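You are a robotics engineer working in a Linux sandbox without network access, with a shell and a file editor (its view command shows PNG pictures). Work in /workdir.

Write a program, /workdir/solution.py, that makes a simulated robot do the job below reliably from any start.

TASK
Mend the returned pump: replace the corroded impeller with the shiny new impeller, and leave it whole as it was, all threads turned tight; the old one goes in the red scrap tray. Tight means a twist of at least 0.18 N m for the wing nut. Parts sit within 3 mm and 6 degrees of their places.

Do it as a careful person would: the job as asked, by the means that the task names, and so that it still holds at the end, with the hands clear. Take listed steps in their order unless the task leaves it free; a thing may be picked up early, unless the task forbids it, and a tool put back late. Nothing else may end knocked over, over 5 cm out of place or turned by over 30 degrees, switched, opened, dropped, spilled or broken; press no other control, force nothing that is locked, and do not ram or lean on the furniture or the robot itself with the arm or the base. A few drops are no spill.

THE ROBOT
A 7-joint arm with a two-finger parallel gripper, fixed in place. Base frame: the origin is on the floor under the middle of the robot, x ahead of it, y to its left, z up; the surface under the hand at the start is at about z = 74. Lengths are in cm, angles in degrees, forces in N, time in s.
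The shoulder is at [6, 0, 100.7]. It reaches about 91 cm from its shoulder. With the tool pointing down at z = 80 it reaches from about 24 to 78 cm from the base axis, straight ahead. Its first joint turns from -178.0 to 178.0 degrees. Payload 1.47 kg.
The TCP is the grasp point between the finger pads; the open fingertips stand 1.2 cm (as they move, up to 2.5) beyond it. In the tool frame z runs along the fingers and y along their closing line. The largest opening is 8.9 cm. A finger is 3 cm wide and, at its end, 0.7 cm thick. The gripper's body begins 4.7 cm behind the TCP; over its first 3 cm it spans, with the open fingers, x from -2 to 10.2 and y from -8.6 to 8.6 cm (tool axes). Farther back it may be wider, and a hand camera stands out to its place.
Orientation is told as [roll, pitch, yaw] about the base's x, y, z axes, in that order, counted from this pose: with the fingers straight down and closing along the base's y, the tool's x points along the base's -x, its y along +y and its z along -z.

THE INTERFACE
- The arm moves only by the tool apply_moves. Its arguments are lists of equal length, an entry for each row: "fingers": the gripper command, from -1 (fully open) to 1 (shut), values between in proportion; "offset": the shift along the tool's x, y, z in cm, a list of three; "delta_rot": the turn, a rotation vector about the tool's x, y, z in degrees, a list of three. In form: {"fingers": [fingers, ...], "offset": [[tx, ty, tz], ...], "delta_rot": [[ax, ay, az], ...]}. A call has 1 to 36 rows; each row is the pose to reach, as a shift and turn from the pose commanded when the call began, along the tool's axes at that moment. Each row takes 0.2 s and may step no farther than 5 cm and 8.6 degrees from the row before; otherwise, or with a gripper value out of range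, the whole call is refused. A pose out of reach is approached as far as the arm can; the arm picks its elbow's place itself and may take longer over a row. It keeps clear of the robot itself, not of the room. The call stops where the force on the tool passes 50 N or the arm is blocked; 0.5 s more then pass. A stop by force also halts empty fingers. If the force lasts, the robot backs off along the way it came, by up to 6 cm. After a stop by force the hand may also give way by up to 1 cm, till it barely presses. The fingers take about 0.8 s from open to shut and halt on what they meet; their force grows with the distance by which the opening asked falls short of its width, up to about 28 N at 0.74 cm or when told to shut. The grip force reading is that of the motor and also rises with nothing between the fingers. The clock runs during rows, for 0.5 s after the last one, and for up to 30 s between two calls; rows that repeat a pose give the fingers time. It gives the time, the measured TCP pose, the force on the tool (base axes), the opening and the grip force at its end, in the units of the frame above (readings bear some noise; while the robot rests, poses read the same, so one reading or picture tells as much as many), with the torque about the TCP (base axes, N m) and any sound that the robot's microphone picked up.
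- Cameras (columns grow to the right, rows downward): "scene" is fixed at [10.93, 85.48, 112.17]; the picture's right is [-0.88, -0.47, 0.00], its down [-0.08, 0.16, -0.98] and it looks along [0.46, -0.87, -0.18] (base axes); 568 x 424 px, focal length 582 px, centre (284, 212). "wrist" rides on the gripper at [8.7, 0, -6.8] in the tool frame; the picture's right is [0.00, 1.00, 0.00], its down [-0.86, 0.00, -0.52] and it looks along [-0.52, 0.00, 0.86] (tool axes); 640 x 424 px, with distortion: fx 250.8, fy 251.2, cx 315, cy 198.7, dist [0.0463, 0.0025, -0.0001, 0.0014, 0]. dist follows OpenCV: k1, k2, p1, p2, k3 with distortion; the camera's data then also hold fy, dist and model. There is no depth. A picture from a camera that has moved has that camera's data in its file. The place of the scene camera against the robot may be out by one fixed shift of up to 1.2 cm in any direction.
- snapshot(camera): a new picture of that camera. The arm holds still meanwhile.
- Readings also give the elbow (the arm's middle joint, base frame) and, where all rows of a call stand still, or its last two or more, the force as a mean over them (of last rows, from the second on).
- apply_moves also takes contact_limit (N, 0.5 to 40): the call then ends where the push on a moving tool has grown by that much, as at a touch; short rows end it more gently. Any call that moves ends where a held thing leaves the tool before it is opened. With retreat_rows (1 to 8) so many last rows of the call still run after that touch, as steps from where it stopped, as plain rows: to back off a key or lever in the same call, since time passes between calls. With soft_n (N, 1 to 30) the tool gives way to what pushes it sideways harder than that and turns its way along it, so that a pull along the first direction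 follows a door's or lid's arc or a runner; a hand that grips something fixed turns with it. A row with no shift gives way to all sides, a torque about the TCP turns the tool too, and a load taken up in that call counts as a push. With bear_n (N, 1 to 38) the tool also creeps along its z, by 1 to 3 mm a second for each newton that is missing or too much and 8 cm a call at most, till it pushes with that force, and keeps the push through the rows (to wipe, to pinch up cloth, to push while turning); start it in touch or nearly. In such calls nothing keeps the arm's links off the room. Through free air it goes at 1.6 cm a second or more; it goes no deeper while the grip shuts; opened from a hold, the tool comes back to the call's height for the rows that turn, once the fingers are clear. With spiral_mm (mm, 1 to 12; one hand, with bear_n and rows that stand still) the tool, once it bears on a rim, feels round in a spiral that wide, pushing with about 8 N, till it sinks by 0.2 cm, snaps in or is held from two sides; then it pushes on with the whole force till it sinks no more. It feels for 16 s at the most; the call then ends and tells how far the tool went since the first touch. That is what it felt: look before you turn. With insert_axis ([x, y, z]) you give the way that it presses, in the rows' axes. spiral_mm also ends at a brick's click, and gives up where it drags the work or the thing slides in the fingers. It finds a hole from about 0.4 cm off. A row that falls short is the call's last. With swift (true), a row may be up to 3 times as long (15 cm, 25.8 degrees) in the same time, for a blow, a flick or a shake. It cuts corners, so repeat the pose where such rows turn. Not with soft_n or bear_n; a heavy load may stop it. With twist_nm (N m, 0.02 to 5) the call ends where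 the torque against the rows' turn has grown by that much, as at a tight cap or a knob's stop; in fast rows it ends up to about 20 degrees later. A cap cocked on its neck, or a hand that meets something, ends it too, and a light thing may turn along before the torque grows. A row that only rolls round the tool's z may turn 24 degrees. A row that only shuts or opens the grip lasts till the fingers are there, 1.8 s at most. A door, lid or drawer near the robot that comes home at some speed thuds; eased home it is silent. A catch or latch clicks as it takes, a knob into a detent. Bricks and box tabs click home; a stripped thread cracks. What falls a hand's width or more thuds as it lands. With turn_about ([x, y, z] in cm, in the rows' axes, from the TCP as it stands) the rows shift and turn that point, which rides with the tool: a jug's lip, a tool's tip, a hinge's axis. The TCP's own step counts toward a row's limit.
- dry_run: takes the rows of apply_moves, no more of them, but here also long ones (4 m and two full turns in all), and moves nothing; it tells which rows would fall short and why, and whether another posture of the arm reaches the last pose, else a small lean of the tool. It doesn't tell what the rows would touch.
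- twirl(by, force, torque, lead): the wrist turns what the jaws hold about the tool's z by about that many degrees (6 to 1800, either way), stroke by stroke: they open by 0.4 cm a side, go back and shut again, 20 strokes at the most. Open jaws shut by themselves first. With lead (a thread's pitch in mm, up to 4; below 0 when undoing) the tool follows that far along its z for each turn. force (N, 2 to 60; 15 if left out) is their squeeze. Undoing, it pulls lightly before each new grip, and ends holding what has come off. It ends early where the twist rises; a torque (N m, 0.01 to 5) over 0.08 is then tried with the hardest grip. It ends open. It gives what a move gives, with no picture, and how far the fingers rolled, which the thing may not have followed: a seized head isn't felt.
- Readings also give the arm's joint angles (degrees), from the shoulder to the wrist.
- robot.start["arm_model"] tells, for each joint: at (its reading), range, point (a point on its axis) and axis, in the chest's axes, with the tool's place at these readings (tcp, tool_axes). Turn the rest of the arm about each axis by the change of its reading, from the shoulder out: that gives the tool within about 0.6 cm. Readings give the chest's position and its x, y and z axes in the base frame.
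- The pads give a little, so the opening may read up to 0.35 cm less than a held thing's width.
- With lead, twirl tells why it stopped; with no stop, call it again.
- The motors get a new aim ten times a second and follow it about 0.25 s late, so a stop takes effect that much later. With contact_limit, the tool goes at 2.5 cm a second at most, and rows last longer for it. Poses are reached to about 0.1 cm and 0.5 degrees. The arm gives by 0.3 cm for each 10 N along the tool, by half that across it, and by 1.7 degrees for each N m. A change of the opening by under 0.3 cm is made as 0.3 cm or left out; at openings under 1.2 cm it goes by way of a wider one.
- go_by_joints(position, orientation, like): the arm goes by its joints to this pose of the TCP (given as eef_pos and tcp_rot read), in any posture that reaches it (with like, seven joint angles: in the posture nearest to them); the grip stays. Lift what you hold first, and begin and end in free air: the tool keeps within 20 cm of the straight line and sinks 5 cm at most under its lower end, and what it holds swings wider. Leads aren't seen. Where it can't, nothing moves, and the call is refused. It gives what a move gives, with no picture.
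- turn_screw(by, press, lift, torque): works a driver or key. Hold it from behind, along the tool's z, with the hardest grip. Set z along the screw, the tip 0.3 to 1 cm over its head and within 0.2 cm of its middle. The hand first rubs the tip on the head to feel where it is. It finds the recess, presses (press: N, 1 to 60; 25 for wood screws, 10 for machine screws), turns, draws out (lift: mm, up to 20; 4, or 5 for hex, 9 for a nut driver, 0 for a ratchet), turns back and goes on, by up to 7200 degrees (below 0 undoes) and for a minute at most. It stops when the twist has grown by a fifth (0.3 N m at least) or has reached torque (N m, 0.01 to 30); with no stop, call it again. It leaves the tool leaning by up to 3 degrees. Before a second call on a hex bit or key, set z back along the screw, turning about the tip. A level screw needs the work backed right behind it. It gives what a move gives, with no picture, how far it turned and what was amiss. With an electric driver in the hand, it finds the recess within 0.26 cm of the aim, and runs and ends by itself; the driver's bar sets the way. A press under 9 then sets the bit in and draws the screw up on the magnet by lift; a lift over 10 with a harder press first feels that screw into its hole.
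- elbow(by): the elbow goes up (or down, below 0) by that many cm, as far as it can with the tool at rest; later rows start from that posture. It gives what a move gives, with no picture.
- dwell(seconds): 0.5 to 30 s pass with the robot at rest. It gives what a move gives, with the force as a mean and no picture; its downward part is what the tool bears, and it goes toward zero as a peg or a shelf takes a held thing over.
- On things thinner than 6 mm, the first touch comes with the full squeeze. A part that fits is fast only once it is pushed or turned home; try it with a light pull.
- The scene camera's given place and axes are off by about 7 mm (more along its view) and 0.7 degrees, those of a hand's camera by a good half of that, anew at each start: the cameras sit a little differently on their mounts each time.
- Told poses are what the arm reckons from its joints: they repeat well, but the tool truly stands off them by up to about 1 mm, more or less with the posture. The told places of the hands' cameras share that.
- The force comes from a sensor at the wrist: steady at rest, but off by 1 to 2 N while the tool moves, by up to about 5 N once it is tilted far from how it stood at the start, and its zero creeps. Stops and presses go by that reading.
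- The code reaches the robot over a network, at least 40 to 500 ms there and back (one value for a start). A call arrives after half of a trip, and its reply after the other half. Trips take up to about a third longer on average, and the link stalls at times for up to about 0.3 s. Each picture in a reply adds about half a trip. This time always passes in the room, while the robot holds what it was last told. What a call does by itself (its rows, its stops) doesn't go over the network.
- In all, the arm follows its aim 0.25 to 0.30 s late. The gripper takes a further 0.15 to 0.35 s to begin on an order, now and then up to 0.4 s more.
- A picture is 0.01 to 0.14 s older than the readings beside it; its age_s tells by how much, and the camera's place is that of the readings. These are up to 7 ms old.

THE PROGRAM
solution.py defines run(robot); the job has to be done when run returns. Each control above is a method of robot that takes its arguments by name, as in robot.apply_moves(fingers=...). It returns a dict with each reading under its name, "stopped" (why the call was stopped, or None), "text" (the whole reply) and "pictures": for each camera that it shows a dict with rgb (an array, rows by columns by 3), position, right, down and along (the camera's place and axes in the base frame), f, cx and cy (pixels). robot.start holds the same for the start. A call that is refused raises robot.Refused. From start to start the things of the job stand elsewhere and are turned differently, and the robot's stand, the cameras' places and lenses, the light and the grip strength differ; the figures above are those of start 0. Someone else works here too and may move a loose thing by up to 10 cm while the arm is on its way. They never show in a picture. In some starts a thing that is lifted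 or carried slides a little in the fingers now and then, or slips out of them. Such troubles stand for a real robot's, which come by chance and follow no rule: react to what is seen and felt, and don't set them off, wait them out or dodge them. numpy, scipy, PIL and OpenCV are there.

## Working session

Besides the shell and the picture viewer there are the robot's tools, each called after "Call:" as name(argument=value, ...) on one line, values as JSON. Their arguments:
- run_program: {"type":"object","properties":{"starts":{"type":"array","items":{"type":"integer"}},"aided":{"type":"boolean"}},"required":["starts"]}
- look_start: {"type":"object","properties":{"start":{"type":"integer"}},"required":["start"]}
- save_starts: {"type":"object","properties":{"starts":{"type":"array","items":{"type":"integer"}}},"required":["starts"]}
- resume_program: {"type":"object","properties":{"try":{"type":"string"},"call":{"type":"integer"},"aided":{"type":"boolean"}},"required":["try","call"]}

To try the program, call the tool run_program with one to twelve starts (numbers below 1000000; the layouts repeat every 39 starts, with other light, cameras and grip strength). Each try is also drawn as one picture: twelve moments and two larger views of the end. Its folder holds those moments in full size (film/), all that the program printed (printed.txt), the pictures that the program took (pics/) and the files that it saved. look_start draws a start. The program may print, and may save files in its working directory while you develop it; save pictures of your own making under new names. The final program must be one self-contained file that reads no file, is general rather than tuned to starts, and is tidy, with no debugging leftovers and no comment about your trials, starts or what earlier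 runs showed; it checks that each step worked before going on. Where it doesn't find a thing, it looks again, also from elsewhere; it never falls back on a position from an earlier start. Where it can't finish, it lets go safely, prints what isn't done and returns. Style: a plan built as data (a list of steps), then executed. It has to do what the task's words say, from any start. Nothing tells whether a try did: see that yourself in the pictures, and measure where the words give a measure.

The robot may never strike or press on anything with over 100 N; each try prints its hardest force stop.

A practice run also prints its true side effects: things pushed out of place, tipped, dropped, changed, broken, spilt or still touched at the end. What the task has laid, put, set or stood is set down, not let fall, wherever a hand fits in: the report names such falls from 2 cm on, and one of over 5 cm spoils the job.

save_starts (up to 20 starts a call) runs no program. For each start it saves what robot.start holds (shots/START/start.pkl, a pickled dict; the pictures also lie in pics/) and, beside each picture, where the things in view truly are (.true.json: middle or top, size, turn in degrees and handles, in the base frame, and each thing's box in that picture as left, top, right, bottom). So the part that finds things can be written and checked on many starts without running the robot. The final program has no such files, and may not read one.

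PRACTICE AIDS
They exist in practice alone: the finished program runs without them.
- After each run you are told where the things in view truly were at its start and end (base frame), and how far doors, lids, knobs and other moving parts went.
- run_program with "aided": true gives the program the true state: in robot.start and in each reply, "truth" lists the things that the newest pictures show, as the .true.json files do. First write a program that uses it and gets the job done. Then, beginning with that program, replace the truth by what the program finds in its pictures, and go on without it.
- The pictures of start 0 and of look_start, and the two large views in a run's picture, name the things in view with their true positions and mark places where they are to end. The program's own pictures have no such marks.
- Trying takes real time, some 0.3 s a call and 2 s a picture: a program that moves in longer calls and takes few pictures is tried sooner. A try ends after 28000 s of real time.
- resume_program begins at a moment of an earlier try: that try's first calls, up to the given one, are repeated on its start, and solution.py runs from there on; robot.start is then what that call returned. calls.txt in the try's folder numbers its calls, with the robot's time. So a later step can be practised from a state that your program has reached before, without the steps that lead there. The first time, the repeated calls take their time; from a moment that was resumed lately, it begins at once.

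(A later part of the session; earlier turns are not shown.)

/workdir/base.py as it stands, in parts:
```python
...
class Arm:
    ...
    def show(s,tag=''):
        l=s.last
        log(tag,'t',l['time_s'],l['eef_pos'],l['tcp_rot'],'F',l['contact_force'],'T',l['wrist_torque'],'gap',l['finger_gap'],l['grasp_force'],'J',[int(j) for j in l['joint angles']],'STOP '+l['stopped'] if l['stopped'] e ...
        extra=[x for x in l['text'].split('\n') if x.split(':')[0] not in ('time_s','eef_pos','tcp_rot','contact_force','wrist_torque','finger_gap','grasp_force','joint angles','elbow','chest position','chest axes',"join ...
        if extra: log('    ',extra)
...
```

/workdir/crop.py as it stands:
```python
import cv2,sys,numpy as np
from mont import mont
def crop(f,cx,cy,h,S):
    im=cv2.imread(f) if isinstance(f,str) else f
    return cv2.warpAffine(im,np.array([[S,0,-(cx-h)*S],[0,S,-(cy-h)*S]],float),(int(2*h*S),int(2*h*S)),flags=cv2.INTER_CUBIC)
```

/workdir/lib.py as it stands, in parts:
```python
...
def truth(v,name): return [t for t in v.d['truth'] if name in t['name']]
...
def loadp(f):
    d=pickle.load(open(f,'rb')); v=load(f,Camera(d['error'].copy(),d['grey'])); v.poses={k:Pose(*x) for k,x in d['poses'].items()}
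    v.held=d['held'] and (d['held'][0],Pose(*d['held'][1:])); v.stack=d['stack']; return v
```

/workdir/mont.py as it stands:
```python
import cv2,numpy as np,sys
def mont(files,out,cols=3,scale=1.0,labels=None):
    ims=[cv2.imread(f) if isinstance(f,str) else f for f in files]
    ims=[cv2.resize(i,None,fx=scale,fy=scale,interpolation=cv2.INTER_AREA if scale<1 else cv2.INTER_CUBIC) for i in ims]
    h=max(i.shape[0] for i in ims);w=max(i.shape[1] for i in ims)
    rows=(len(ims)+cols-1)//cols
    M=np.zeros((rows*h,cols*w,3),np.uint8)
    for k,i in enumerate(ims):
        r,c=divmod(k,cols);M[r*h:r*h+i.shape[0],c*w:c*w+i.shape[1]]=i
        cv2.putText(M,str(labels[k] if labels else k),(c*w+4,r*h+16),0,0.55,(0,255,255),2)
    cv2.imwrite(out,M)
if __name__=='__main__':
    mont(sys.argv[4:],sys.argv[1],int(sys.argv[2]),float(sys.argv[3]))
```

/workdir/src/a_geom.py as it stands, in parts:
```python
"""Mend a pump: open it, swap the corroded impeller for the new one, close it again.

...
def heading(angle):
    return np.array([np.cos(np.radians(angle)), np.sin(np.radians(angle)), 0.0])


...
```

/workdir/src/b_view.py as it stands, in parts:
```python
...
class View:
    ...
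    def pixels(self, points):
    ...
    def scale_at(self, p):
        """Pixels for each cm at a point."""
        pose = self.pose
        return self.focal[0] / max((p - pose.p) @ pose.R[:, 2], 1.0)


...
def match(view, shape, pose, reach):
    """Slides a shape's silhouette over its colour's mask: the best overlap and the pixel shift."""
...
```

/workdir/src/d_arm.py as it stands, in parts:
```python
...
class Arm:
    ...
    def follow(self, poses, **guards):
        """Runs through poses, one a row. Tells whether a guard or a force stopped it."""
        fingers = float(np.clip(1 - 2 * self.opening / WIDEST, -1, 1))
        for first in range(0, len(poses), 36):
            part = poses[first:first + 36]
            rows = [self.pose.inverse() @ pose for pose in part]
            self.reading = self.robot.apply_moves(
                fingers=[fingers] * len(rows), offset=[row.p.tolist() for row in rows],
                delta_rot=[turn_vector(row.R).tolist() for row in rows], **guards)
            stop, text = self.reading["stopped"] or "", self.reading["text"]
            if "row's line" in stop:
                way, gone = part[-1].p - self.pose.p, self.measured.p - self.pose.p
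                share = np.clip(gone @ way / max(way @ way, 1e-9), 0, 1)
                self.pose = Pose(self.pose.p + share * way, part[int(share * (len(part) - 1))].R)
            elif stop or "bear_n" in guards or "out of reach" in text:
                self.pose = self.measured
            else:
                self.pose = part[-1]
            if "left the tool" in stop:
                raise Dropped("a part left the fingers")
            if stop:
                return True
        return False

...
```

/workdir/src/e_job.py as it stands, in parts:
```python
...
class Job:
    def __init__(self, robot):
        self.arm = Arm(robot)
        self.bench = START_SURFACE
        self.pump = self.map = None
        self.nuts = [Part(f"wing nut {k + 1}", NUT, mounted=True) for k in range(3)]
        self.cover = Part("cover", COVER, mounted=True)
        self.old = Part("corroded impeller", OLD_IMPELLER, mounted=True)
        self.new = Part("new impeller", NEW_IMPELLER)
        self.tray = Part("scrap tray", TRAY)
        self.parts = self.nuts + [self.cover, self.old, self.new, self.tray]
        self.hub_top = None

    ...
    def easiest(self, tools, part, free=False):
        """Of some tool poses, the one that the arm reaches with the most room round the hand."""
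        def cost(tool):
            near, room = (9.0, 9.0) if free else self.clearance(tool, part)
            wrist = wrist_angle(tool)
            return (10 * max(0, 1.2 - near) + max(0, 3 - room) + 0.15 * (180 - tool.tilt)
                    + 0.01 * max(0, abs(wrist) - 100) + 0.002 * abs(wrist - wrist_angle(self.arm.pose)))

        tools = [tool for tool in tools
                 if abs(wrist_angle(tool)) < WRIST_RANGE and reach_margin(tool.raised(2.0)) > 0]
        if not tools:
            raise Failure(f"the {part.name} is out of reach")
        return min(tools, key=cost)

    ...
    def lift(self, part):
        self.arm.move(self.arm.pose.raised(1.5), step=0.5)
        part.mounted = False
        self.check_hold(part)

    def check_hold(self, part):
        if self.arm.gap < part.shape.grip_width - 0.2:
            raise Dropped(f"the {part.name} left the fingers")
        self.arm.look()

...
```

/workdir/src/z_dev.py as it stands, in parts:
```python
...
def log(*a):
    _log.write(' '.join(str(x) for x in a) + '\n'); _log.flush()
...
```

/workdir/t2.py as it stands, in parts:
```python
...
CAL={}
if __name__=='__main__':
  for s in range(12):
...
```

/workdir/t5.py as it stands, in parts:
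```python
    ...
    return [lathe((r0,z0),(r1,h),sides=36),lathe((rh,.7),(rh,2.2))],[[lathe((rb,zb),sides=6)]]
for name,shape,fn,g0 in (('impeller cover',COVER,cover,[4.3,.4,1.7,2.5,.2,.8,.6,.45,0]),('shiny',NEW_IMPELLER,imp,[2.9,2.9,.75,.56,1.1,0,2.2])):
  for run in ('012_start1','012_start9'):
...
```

```bash
cd /workdir && cat > dig.py <<'E'
from lib import *
import re
KEY={'wing':'wing nut','cove':'impeller cover','corr':'corroded','new ':'shiny'}
def digest(run,slides=True):
    L=open(f'{run}/log.txt').read().split('\n'); out=[]; step=''; last=''
    for i,l in enumerate(L):
        if l.startswith('> '): step=l[2:24]
        if l.startswith('    #') and 'SNAP' not in l: last=l
        if 'left the' in l and l.startswith('    #'):
            out.append(f'[{step}] LEFT '+' '.join(l.split()[:1])+' '+re.search(r't [\d.]+ (\[.*?\])',l).group(0)+(' thud' if 'thud' in l else ''))
        elif l.startswith('    #') and 'heard' in l: out.append(f'[{step}] {l.split()[0]} '+l[l.index('heard'):][:30])
        elif re.match(r'!+ ',l) and not L[i-1].startswith('!') and 'a part left' not in l: out.append(f'[{step}] {last.split()[0]} '+l[:90])
        elif re.match(r'<+ (measure|close_on|screw_on|fit_\w+|verify\w*|check_hold|try_\w+) False',l): out.append(f'[{step}] {last.split()[0]} '+l[:30])
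        elif 'spiral' in l or 'out of reach' in l or 'elbow' in l or ('STOP' in l and 'force on the tool chang' not in l and 'torque grew' not in l): out.append(f'[{step}] '+l.split()[0]+' '+('spiral' if 'spiral' in l else 'elbow' if 'elbow' in l else l[l.index(' J ')+30:][:90]))
        m=re.search(r'SNAP (p\d+)',l)
        if m and slides and 'check_hold' in L[i-1]:
            v=loadp(f'{run}/{m.group(1)}.pkl')
            if not v.held or not v.d['truth']: continue
            P=v.tool@v.held[1]; n=v.held[0][:4]; T=truth(v,KEY[n])
            if not T: continue
            c=P(np.array([0,0,{'wing':.9,'cove':1.25}.get(n,1.1)]))
            t=min(T,key=lambda t:np.linalg.norm(t['centre']-c)); tc=np.array(t['centre'])
            if n=='cove': tc=tc+0.85*heading(t['yaw']+90)
            e=(tc-c)@v.tool.R
            if np.linalg.norm(e)<3 and (np.linalg.norm(e)>0.3 or t.get('tilt',0)>2): out.append(f'[{step}] slide {m.group(1)} {e} tilt {t.get("tilt")}')
    return out
if __name__=='__main__':
    for run in sorted(glob.glob(f'runs/{sys.argv[1]}_start*'),key=lambda r:int(r.split('start')[1])):
        o=digest(run); print(run[5:],open(run+'/printed.txt').read()[:60].split('\n')[0]); prev=None
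        for x in o[:int(sys.argv[2]) if len(sys.argv)>2 else 14]: print('    ',x)
E
OMP_NUM_THREADS=1 python3 dig.py 015
```

```text
015_start0 The pump is mended.
     [carry wing nut 2 . .] #180 elbow
     [carry wing nut 3 . .] #262 elbow
     [carry cover . .] #272 elbow
     [carry cover . .] #280 elbow
     [carry cover . .] #384 elbow
     [carry cover . .] #387 elbow
     [carry cover . .] slide p034 [ 0.11 -0.    0.43] tilt 0
     [carry cover . .] #400 spiral
     [carry wing nut 3 . .] #571 elbow
     [carry wing nut 3 . .] #574 elbow
     [carry wing nut 3 . .] #587 spiral
     [withdraw] #653 elbow
015_start1 Stopped at 'take off wing nut 2': the wing nut 2 could not b
     [carry wing nut 1 . .] LEFT #91 t 157.7 [49.47, 26.87, 89.4] thud
     [carry wing nut 1 . .] #95 elbow
     [carry wing nut 1 . .] #98 elbow
     [carry wing nut 2 . .] LEFT #179 t 303.1 [51.71, 4.59, 89.46] thud
     [carry wing nut 2 . .] #192 <<< close_on False P(54.91,8.5
     [carry wing nut 2 . .] #203 <<< close_on False P(54.81,8.5
     [carry wing nut 2 . .] #214 <<< close_on False P(54.70,8.4
     [carry wing nut 2 . .] #225 <<< close_on False P(54.70,8.4
     [carry wing nut 2 . .] #236 <<< close_on False P(54.59,8.4
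     [carry wing nut 2 . .] #236 !! pick_up Failure('the wing nut 2 could not be picked up')
015_start2 The pump is mended.
     [carry wing nut 2 . .] #169 elbow
     [carry wing nut 3 . .] #251 elbow
     [carry wing nut 3 . .] slide p016 [-0.07 -0.02  0.31] tilt 0
     [carry corroded impelle] slide p022 [-0.23  0.02  0.48] tilt 5
     [carry corroded impelle] slide p024 [-0.32 -0.    0.55] tilt 5
     [carry wing nut 1 . .] #373 <<< measure False P(59.26,-1.8
     [carry wing nut 1 . .] #393 elbow
     [carry wing nut 2 . .] #465 elbow
     [carry wing nut 2 . .] #478 spiral
015_start3 Stopped at 'screw on wing nut 1': the hand met something on 
     [carry wing nut 2 . .] #180 elbow
     [carry wing nut 3 . .] #262 elbow
     [carry cover . .] #272 elbow
     [carry cover . .] #395 spiral
     [carry wing nut 1 . .] #408 <<< measure False P(55.28,-12.
     [carry wing nut 1 . .] #420 !! pick_up Failure('the hand met something on its way down')
015_start4 The pump is mended.
     [carry wing nut 3 . .] #254 elbow
     [carry cover . .] #264 elbow
     [carry new impeller . .] #342 elbow
     [carry new impeller . .] #348 elbow
     [carry new impeller . .] #354 elbow
     [carry new impeller . .] #371 elbow
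     [carry cover . .] #377 elbow
     [carry cover . .] #392 spiral
     [carry wing nut 3 . .] #565 elbow
     [withdraw] #643 elbow
015_start5 The pump is mended.
     [carry wing nut 1 . .] #92 elbow
     [carry wing nut 3 . .] #248 elbow
     [carry cover . .] #258 elbow
     [carry cover . .] #266 elbow
     [inspect_shaft] #276 elbow
     [carry cover . .] #394 elbow
     [carry cover . .] #397 elbow
     [carry wing nut 1 . .] #422 elbow
     [carry wing nut 1 . .] #432 elbow
     [carry wing nut 2 . .] #502 elbow
     [carry wing nut 2 . .] #505 elbow
     [carry wing nut 2 . .] #518 spiral
     [carry wing nut 3 . .] #585 elbow
     [carry wing nut 3 . .] #588 elbow
015_start6 The pump is mended.
     [carry wing nut 2 . .] #180 elbow
     [carry cover . .] #278 elbow
     [carry cover . .] #381 elbow
     [carry cover . .] #384 elbow
     [carry wing nut 1 . .] #414 <<< close_on False P(60.04,-12
     [carry wing nut 1 . .] #431 elbow
     [carry wing nut 1 . .] #435 spiral
     [carry wing nut 1 . .] #443 << screw_on False P(59.93,-12.
     [carry wing nut 3 . .] #608 elbow
     [carry wing nut 3 . .] #611 elbow
     [withdraw] #689 elbow
015_start7 Stopped at 'put the corroded impeller in the scrap tray': th
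     [carry wing nut 1 . .] #92 elbow
     [carry wing nut 2 . .] #167 elbow
     [carry wing nut 3 . .] #249 elbow
     [carry wing nut 3 . .] LEFT #250 t 411.8 [47.59, 0.53, 86.58] thud
     [carry wing nut 3 . .] #255 elbow
     [carry wing nut 3 . .] #258 elbow
     [carry wing nut 3 . .] #268 elbow
     [carry cover . .] #278 elbow
     [carry cover . .] #286 elbow
     [inspect_shaft] #296 elbow
     [carry corroded impelle] #324 !!! set_down Failure('the hand met something on its way down')
015_start8 The pump is mended.
     [carry wing nut 1 . .] LEFT #101 t 174.1 [46.0, -24.34, 78.96]
     [carry wing nut 2 . .] #189 elbow
     [carry wing nut 3 . .] #264 elbow
     [carry cover . .] #274 elbow
     [carry cover . .] #282 elbow
     [carry cover . .] #386 elbow
     [carry cover . .] #389 elbow
     [carry wing nut 2 . .] #492 elbow
     [carry wing nut 2 . .] #495 elbow
     [carry wing nut 3 . .] #574 elbow
     [withdraw] #654 elbow
015_start9 Stopped at 'take off wing nut 1': the wing nut 1 could not b
     [find_pump] #16 elbow
     [find_pump] #19 elbow
     [find_pump] #23 elbow
     [carry wing nut 1 . .] #30 elbow
     [carry wing nut 1 . .] LEFT #102 t 163.3 [55.26, -11.46, 89.5] thud
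     [carry wing nut 1 . .] #113 <<< close_on False P(55.82,-10
     [carry wing nut 1 . .] #124 <<< close_on False P(55.83,-10
     [carry wing nut 1 . .] #135 <<< close_on False P(55.78,-10
     [carry wing nut 1 . .] #146 <<< close_on False P(55.96,-10
     [carry wing nut 1 . .] #157 <<< close_on False P(56.01,-10
     [carry wing nut 1 . .] #157 !! pick_up Failure('the wing nut 1 could not be picked up')
015_start10 The pump is mended.
     [carry wing nut 1 . .] #92 elbow
     [carry wing nut 3 . .] #255 elbow
     [carry cover . .] #265 elbow
     [carry cover . .] #367 spiral
     [carry wing nut 2 . .] #458 elbow
     [carry wing nut 2 . .] #461 elbow
     [carry wing nut 2 . .] #474 spiral
     [carry wing nut 3 . .] #541 elbow
     [carry wing nut 3 . .] #544 elbow
     [carry wing nut 3 . .] #557 spiral
     [withdraw] #623 elbow
015_start11 The pump is mended.
     [find_pump] #18 elbow
     [find_pump] #22 elbow
     [carry wing nut 3 . .] #263 elbow
     [carry cover . .] #273 elbow
     [carry corroded impelle] slide p023 [0.   0.05 0.63] tilt 0
     [carry new impeller . .] #335 elbow
     [carry cover . .] #364 elbow
     [carry cover . .] #374 elbow
     [carry cover . .] slide p033 [-0.01 -0.07  0.71] tilt 0
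     [carry cover . .] #378 spiral
     [carry wing nut 1 . .] #403 spiral
     [carry wing nut 2 . .] #470 elbow
     [carry wing nut 2 . .] #473 elbow
     [carry wing nut 2 . .] #483 elbow
```

```bash
cd /workdir && cat > show.py <<'E'
from lib import *
# show.py run:pic[:x,y,z or name] ...
ims=[];labs=[]
for a in sys.argv[1:]:
    p=a.split(':'); v=loadp(f'runs/{p[0]}/p{int(p[1]):03d}.pkl')
    if len(p)>2:
        c=np.array(eval(p[2]),float); uv=v.pixels(c); h=float(p[3] if len(p)>3 else 4)*v.scale_at(c); ims.append(crop(v.bgr,*uv,h,190/h))
    else: ims.append(cv2.resize(v.bgr,(380,252),interpolation=cv2.INTER_AREA))
    labs.append(p[0][4:].replace('start','s')+':'+p[1])
mont(ims,'v/a.png',4,labels=labs)
E
for s in 1 9 7 8; do echo == $s; grep -A4 "left the" runs/015_start$s/log.txt | grep -E "SNAP|left" | cut -c1-330 | sed 's/J \[[^]]*\]//'; done; echo; grep -B7 "met something" runs/015_start3/log.txt | cut -c1-220 | head -9; grep -B14 "met something" runs/015_start7/log.txt | cut -c1-260 | head -15; grep -n "SNAP" runs/015_start9/log.txt | sed -n '10,14p' | cut -c1-40;  grep -n "SNAP" runs/015_start1/log.txt | sed -n '16,19p' | cut -c1-40; grep -B6 "measure False" runs/015_start3/log.txt | cut -c1-100
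```

```text
== 1
    #91 apply 7  t 157.7 [49.47, 26.87, 89.4] [0.0, 0.1, -58.2] F [-0.2, -0.1, 0.1] T 0.01 gap 0.0 23.0  STOP row 7: the held thing left the tool; the commande ['heard: thud']
!!! set_down Dropped('a part left the fingers')
!! park Dropped('a part left the fingers')
    #92 SNAP p009 ('shiny ', [76.1, 24.3, 75.1], 118.0, 0) ('impell', [61.2, 15.0, 82.8], -90.0, 0) ('wing n', [64.7, 10.4, 83.1], -90.0, 0) ('wing n', [49.0, 27.2, 74.9], -57.0, 0) ('wing n', [56.7, 15.0, 83.1], -90.0, 0) ('red sc', [63.0, -9.0, 76.0], -87.0, 0)
    #179 apply 6  t 303.1 [51.71, 4.59, 89.46] [0.1, 0.0, -75.1] F [-0.1, -0.1, 0.3] T 0.0 gap 0.0 22.6  STOP row 5: the held thing left the tool; the commande ['heard: thud']
!!! set_down Dropped('a part left the fingers')
!! park Dropped('a part left the fingers')
    #180 SNAP p016 ('shiny ', [76.1, 24.3, 75.1], 118.0, 0) ('impell', [61.2, 15.0, 82.8], -90.0, 0) ('wing n', [64.7, 10.4, 83.1], -90.0, 0) ('wing n', [54.9, 9.0, 75.7], -71.0, 0) ('scrap', None, -87.0, None) ('red sc', [63.0, -9.0, 76.0], -87.0, 0)
== 9
    #102 apply 15  t 163.3 [55.26, -11.46, 89.5] [0.0, 0.2, -158.4] F [0.0, 0.2, -0.3] T 0.0 gap 0.0 22.8  STOP row 10: the held thing left the tool; the command ['heard: thud']
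!!! set_down Dropped('a part left the fingers')
!! park Dropped('a part left the fingers')
    #103 SNAP p009 ('shiny ', [72.7, -6.5, 75.1], -115.0, 0) ('impell', [61.1, -5.0, 82.8], -90.0, 0) ('wing n', [64.6, -9.6, 83.1], -90.0, 0) ('wing n', [55.3, -10.6, 75.7], 42.0, 0) ('wing n', [56.7, -5.0, 83.1], -90.0, 0) ('scrap', None, -87.0, None) ('red sc', [63.0, -29.0, 76.0], -87.0, 0)
== 7
    #250 apply 22 {'contact_limit': 5} t 411.8 [47.59, 0.53, 86.58] [0.0, -0.1, -85.2] F [-0.2, -0.2, -0.1] T 0.02 gap 0.0 22.8  STOP row 6: the held thing left the tool; the commande ['heard: thud']
!!! set_down Dropped('a part left the fingers')
!! park Dropped('a part left the fingers')
    #251 SNAP p015 ('shiny ', [41.3, 25.9, 75.1], 46.0, 0) ('impell', [61.1, 10.0, 82.8], -90.0, 0) ('wing n', [47.7, 0.6, 74.9], 95.0, 0) ('wing n', [49.6, 22.0, 74.9], -62.0, 0) ('wing n', [45.6, 15.6, 74.9], -65.0, 0) ('scrap', None, -87.0, None) ('red sc', [63.0, -14.0, 76.0], -87.0, 0)
== 8
    #101 apply 22 {'contact_limit': 5} t 174.1 [46.0, -24.34, 78.96] [0.1, -0.2, -119.4] F [0.2, 0.4, -0.2] T 0.0 gap 0.0 23.2  STOP row 22: the held thing left the tool; the command 
!!! set_down Dropped('a part left the fingers')
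!! park Dropped('a part left the fingers')
    #102 SNAP p012 ('shiny ', [68.1, -29.2, 75.1], -134.0, 0) ('impell', [57.4, -36.2, 82.8], -135.0, 0) ('wing n', [56.6, -41.9, 83.1], -135.0, 0) ('wing n', [46.0, -24.1, 74.9], -119.0, 0) ('wing n', [54.2, -33.0, 83.1], -135.0, 0) ('scrap', None, -132.0, None) ('red sc', [41.7, -54.4, 76.0], -132.0, 0)

    #417 apply 17 {'contact_limit': 5} t 821.2 [65.02, -10.78, 81.45] [0.2, 0.1, 164.9] F [-0.2, -0.6, 0.8] T -0.02 gap 3.8 0.1 J [-9, 34, -1, 94, 0, 50, 4]  
    #418 SNAP p039 ('shiny ', [67.0, 0.0, 81.8], -149.0, 0) ('impell', [67.5, -0.7, 82.8], 30.0, 0) ('wing n', [50.6, 5.5, 74.9], 101.0, 0) ('wing n', [64.8, -10.8, 74.9], -14.0, 0) ('wing n', [54.6, 12.0, 74.9], 105.0, 
>>> measure . wing nut 1
<<<< refine [P(64.92,-10.72,73.94 y-13.9 t0.0),0.99]
<<< measure True P(64.92,-10.72,73.94 y-13.9 t0.0)
    #419 apply 5 {'contact_limit': 5} t 823.5 [64.97, -10.74, 79.95] [0.2, 0.1, 165.9] F [-0.2, -0.6, 0.9] T 0.0 gap 3.8 0.2 J [-9, 35, 0, 95, 0, 48, 3]  
    #420 apply 6 {'contact_limit': 5} t 825.5 [65.04, -10.74, 78.03] [0.0, 0.1, 165.9] F [-0.2, -0.7, 1.2] T -0.01 gap 3.8 0.0 J [-9, 37, 0, 95, 0, 46, 3] STOP row 6: the force on the tool changed by as much a 
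!! pick_up Failure('the hand met something on its way down')
! carry Failure('the hand met something on its way down')
    #317 SNAP p025 ('shiny ', [41.3, 25.9, 75.1], 46.0, 0) ('impell', [40.8, 4.0, 75.3], -90.0, 0) ('wing n', [51.2, -3.5, 74.9], 110.0, 0) ('wing n', [49.6, 22.0, 74.9], -62.0, 0) ('wing n', [45.6, 15.6, 74.9], -65.0, 0) ('corrod', [62.1, 10.1, 85.3], -89.0, 
>> scrap corroded impeller
>>> locate scrap tray
    #318 apply 1  t 530.5 [62.13, 9.99, 89.5] [0.0, 0.0, -81.1] F [-0.3, 0.0, -1.7] T 0.02 gap 2.16 28.2 J [4, 23, 7, 99, -3, 58, -86]  
    #319 apply 10  t 533.1 [64.06, -15.48, 89.47] [0.0, 0.1, -100.0] F [-0.5, -0.1, -1.8] T 0.02 gap 2.16 27.7 J [-11, 29, -4, 89, 2, 61, -96]  
    #320 SNAP p026 ('shiny ', [41.3, 25.9, 75.1], 46.0, 0) ('impell', [40.8, 4.0, 75.3], -90.0, 0) ('wing n', [51.2, -3.5, 74.9], 110.0, 0) ('wing n', [49.6, 22.0, 74.9], -62.0, 0) ('wing n', [45.6, 15.6, 74.9], -65.0, 0) ('corrod', [64.1, -15.4, 86.9], -108.0
    #321 apply 4  t 534.8 [62.53, -17.44, 97.45] [0.0, 0.0, -104.1] F [-0.2, 0.3, -1.5] T 0.02 gap 2.16 28.0 J [-13, 23, -5, 84, 2, 71, -94]  
    #322 SNAP p027 ('shiny ', [41.3, 25.9, 75.1], 46.0, 0) ('impell', [40.8, 4.0, 75.3], -90.0, 0) ('wing n', [51.2, -3.5, 74.9], 110.0, 0) ('wing n', [49.6, 22.0, 74.9], -62.0, 0) ('wing n', [45.6, 15.6, 74.9], -65.0, 0) ('corrod', [62.5, -17.4, 94.9], -112.0
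<<< locate . P(64.07,-9.42,73.97 y-90.0 t0.0)
>>> set_down corroded impeller [64.07 -9.42 74.37]
>>>> easiest [P(64.07,-9.45,77.88 y-104.1 t0.1),P(64.08,-9.45,77.88 y-89.1 t0.1),P(64.08,-9.44,77.88 y-74.1 t0.1),P(64.09,-9.44,77.88 y-59.1 t0.1)] corroded impeller
<<<< easiest P(64.07,-9.45,77.88 y-104.1 t0.1) P(62.12,10.00,80.67 y-29.7 t0.0)
    #323 apply 5  t 536.7 [64.05, -9.47, 89.45] [0.0, 0.0, -104.1] F [0.0, 0.4, -1.6] T 0.01 gap 2.16 28.7 J [-7, 26, -2, 93, 1, 59, -86]  
    #324 apply 22 {'contact_limit': 5} t 541.3 [64.12, -9.48, 81.12] [0.0, 0.0, -104.1] F [-0.3, -0.8, 0.4] T 0.02 gap 2.16 26.9 J [-7, 33, -2, 98, 1, 49, -86] STOP row 20: the force on the tool changed by as much  
!!! set_down Failure('the hand met something on its way down')
133:    #103 SNAP p009 ('shiny ', [72.7,
138:    #106 SNAP p010 ('shiny ', [72.7,
144:    #109 SNAP p011 ('shiny ', [72.7,
158:    #117 SNAP p012 ('shiny ', [72.7,
164:    #120 SNAP p013 ('shiny ', [72.7,
238:    #177 SNAP p015 ('shiny ', [76.1,
249:    #180 SNAP p016 ('shiny ', [76.1,
254:    #183 SNAP p017 ('shiny ', [76.1,
256:    #185 SNAP p018 ('shiny ', [76.1,
<<< easiest P(55.28,-12.44,77.44 y165.0 t0.0) P(55.28,-12.44,73.94 y-15.0 t0.0)
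    #407 apply 13  t 800.9 [55.33, -12.4, 89.42] [0.1, 0.2, 164.9] F [-0.3, -0.7, 0.9] T -0.01 gap 3
    #408 apply 17 {'contact_limit': 5} t 805.1 [55.3, -12.47, 81.43] [0.0, 0.1, 165.0] F [-0.2, -0.5
    #409 SNAP p036 ('shiny ', [67.0, 0.0, 81.8], -149.0, 0) ('impell', [67.5, -0.7, 82.8], 30.0, 0) 
>>> measure . wing nut 1
<<<< refine [P(56.65,-11.81,73.94 y-105.0 t0.0),0.00]
<<< measure False P(55.28,-12.44,73.94 y-15.0 t0.0)
```

```bash
cd /workdir; ls; wc -l src/*; cat build.sh; cat src/a_geom.py
```

```text
__pycache__
base.py
body.py
build.sh
cal.pkl
cams.pkl
crop.py
dig.py
ed.py
lib.py
mont.py
pics
runs
shots
show.py
solution.py
src
start0
t1.py
t2.py
t3.py
t4.py
t5.py
t6.py
tab.py
v
vis0.py
  190 src/a_geom.py
  294 src/b_view.py
   67 src/c_bench.py
   92 src/d_arm.py
  537 src/e_job.py
   60 src/z_dev.py
 1240 total
#!/bin/sh
# build.sh dev | final
cd /workdir
if [ "$1" = final ]; then cat src/[a-y]_*.py > solution.py; else cat src/[a-z]_*.py > solution.py; fi
python3 -m py_compile solution.py && wc -l solution.py
"""Mend a pump: open it, swap the corroded impeller for the new one, close it again.

Lengths are in cm, angles in degrees, forces in N. Heights of parts count from the bench.
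"""
from dataclasses import dataclass, field

import cv2
import numpy as np
from scipy.optimize import least_squares
from scipy.spatial.transform import Rotation

# The robot.
START_SURFACE = 74.0
SHOULDER = np.array([6.0, 0.0, 100.7])
ARM_LENGTH, HAND_LENGTH, WRIST_OFFSET = 63.6, 24.7, 7.6
WIDEST, FINGERTIP, CAMERA_OFFSET = 8.9, 2.5, 8.7
WRIST_RANGE = 160.0
TRAVEL_HEIGHT, SURVEY_HEIGHT = 15.5, 32.0

# The pump.
STUD_RADIUS, STUD_TOP, PITCH = 5.3, 9.2, 0.1
NUT_SEAT, COVER_SEAT, IMPELLER_SEAT = 8.2, 7.6, 6.7
PILOT_DEPTH, SHAFT_LENGTH = 0.4, 1.7
PLATE_HALF, PLATE_TOP = 7.0, 0.6
TIGHT, TIGHTENING_TWIST = 0.18, 0.36

UP = np.array([0.0, 0.0, 1.0])
POINTING_DOWN = np.diag([-1.0, 1.0, -1.0])


class Failure(Exception):
    """A step that cannot be finished."""


# ---------------------------------------------------------------- geometry

def turn(x=0.0, y=0.0, z=0.0):
    return Rotation.from_rotvec([x, y, z], degrees=True).as_matrix()


def turn_vector(R):
    return Rotation.from_matrix(R).as_rotvec(degrees=True)


def wrap(angle, period=360.0):
    return (angle + period / 2) % period - period / 2


def bearing(v):
    return np.degrees(np.arctan2(v[1], v[0]))


def heading(angle):
    return np.array([np.cos(np.radians(angle)), np.sin(np.radians(angle)), 0.0])


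def level(p, z):
    return np.array([p[0], p[1], z])


def apart(p, q):
    return float(np.hypot(p[0] - q[0], p[1] - q[1]))


@dataclass
class Pose:
    p: np.ndarray
    R: np.ndarray

    def __call__(self, points):
        return points @ self.R.T + self.p

    def __matmul__(self, other):
        return Pose(self(other.p), self.R @ other.R)

    def inverse(self):
        return Pose(-self.p @ self.R, self.R.T)

    def shifted(self, by):
        return Pose(self.p + by, self.R)

    def raised(self, by):
        return self.shifted(by * UP)

    def turned(self, about_vertical):
        return Pose(self.p, turn(z=about_vertical) @ self.R)

    @property
    def yaw(self):
        return bearing(self.R[:, 1]) - 90.0

    @property
    def tilt(self):
        return np.degrees(np.arccos(np.clip(self.R[2, 2], -1, 1)))


def standing(p, yaw):
    return Pose(np.array(p, float), turn(z=yaw))


def tool_at(p, yaw, lean=0.0):
    """The tool pointing down, its camera looking towards yaw, leaning about its closing line."""
    return Pose(np.array(p, float), turn(z=yaw) @ POINTING_DOWN @ turn(y=lean))


def wrist_angle(tool):
    return wrap(180.0 + bearing(tool.p) - tool.yaw)


def tool_with_wrist(p, angle):
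    return tool_at(p, 180.0 + bearing(p) - angle)


def reach_margin(tool):
    back = tool.p - HAND_LENGTH * tool.R[:, 2] - SHOULDER
    along = back @ tool.R[:, 2]
    across = np.sqrt(back @ back - along ** 2)
    return ARM_LENGTH - np.hypot(along, across - WRIST_OFFSET)


def within_reach(tool):
    """The tool pose, drawn in towards the robot as far as the arm needs."""
    while reach_margin(tool) < 0:
        tool = tool.shifted(-0.2 * heading(bearing(tool.p)))
    return tool


def lathe(*profile, at=(0.0, 0.0), sides=24):
    """Corners of a convex body of revolution, given as (radius, height) pairs."""
    a = np.arange(sides) * 2 * np.pi / sides
    grow = 2 / (1 + np.cos(np.pi / sides)) if sides > 6 else 1.0
    return np.concatenate([np.c_[at[0] + grow * r * np.cos(a), at[1] + grow * r * np.sin(a),
                                 np.full(sides, z)] for r, z in profile])


def slab(half, *profile):
    """Corners of a convex plate in the xz plane."""
    return np.array([[x, y, z] for x, z in profile for y in (-half, half)])


@dataclass(eq=False)
class Shape:
    """A part as convex pieces, with the origin in the middle of its underside."""
    pieces: list
    colour: str
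    period: float        # it looks the same after this turn
    height: float
    radius: float
    grip_height: float = 0.0   # of the TCP over the underside
    grip_width: float = 0.0
    opening: float = 0.0
    marks: list = field(default_factory=list)   # outlines that show inside its silhouette


WING = slab(0.165, (0.6, 0.14), (1.58, 0.97), (1.59, 1.79), (1.11, 1.89), (0.5, 1.03))
LUG = [lathe((0.79, 0.05), (0.79, 0.6), at=(STUD_RADIUS, 0.0), sides=16),
       slab(0.6, (4.0, 0.05), (5.0, 0.05), (5.0, 0.6), (4.0, 0.6))]
IMPELLER_PIECES = [lathe((2.2, 0.0), (2.93, 0.33), (2.94, 0.54), (2.2, 0.85), sides=36),
                   lathe((1.09, 0.8), (1.09, 2.1), (1.0, 2.2))]
BORE = lathe((0.49, 2.18), sides=6)

NUT = Shape([lathe((0.645, 0.0), (0.68, 0.84), (0.58, 0.94), sides=16), WING, WING * [-1, 1, 1]],
            "brass", 180.0, 1.8, 1.6, 3.5, 0.33, 3.8)
COVER = Shape([lathe((4.39, 0.05), (4.39, 0.53), sides=36), lathe((1.69, 0.5), (1.69, 2.3), (1.5, 2.5))]
              + [piece @ turn(z=a).T for a in (0, 120, 240) for piece in LUG],
              "blue", 120.0, 2.5, 6.1, 3.6, 3.39, 5.2)
NEW_IMPELLER = Shape(IMPELLER_PIECES, "brass", 60.0, 2.2, 2.95, 3.5, 2.21, 3.8, [BORE])
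OLD_IMPELLER = Shape(IMPELLER_PIECES, "brown", 60.0, 2.2, 2.95, 3.5, 2.21, 3.6, [BORE])
TRAY = Shape([np.r_[slab(5.5, (-7.0, 0.0), (7.0, 0.0)), slab(6.0, (-7.5, 4.0), (7.5, 4.0))]],
             "red", 180.0, 4.0, 9.6)
TRAY_FLOOR = 0.4


def finger_pieces(gap):
    """The two fingers with their links, in the tool frame, at an opening."""
    y = gap / 2
    tip = np.array([[x, y + dy, z] for x in (-1.5, 1.5)
                    for dy, z in ((0, 2.55), (0.75, 2.55), (0, -1.6), (1.4, 1.3), (1.4, -1.6))])
    link = np.array([[x, dy, z] for x in (-1.9, 1.9)
                     for dy, z in ((y + 0.1, -0.9), (y + 1.6, -0.9), (y + 3.4, -4.7), (0.4, -4.7))])
    return [tip, link, tip * [1, -1, 1], link * [1, -1, 1]]


def hand_points(gap):
    """Points all round the hand, in the tool frame."""
    y = gap / 2
    layers = ((2.55, -1.5, 1.5, y + 0.8), (1.0, -1.5, 1.5, y + 1.4), (-1.5, -1.9, 1.9, y + 2.0),
              (-4.7, -2.0, 10.2, y + 4.2), (-8.0, -4.5, 10.2, y + 4.2))
    return np.array([[x, side, z] for z, back, front, half in layers
                     for x in np.linspace(back, front, 5) for side in np.linspace(-half, half, 5)])
```

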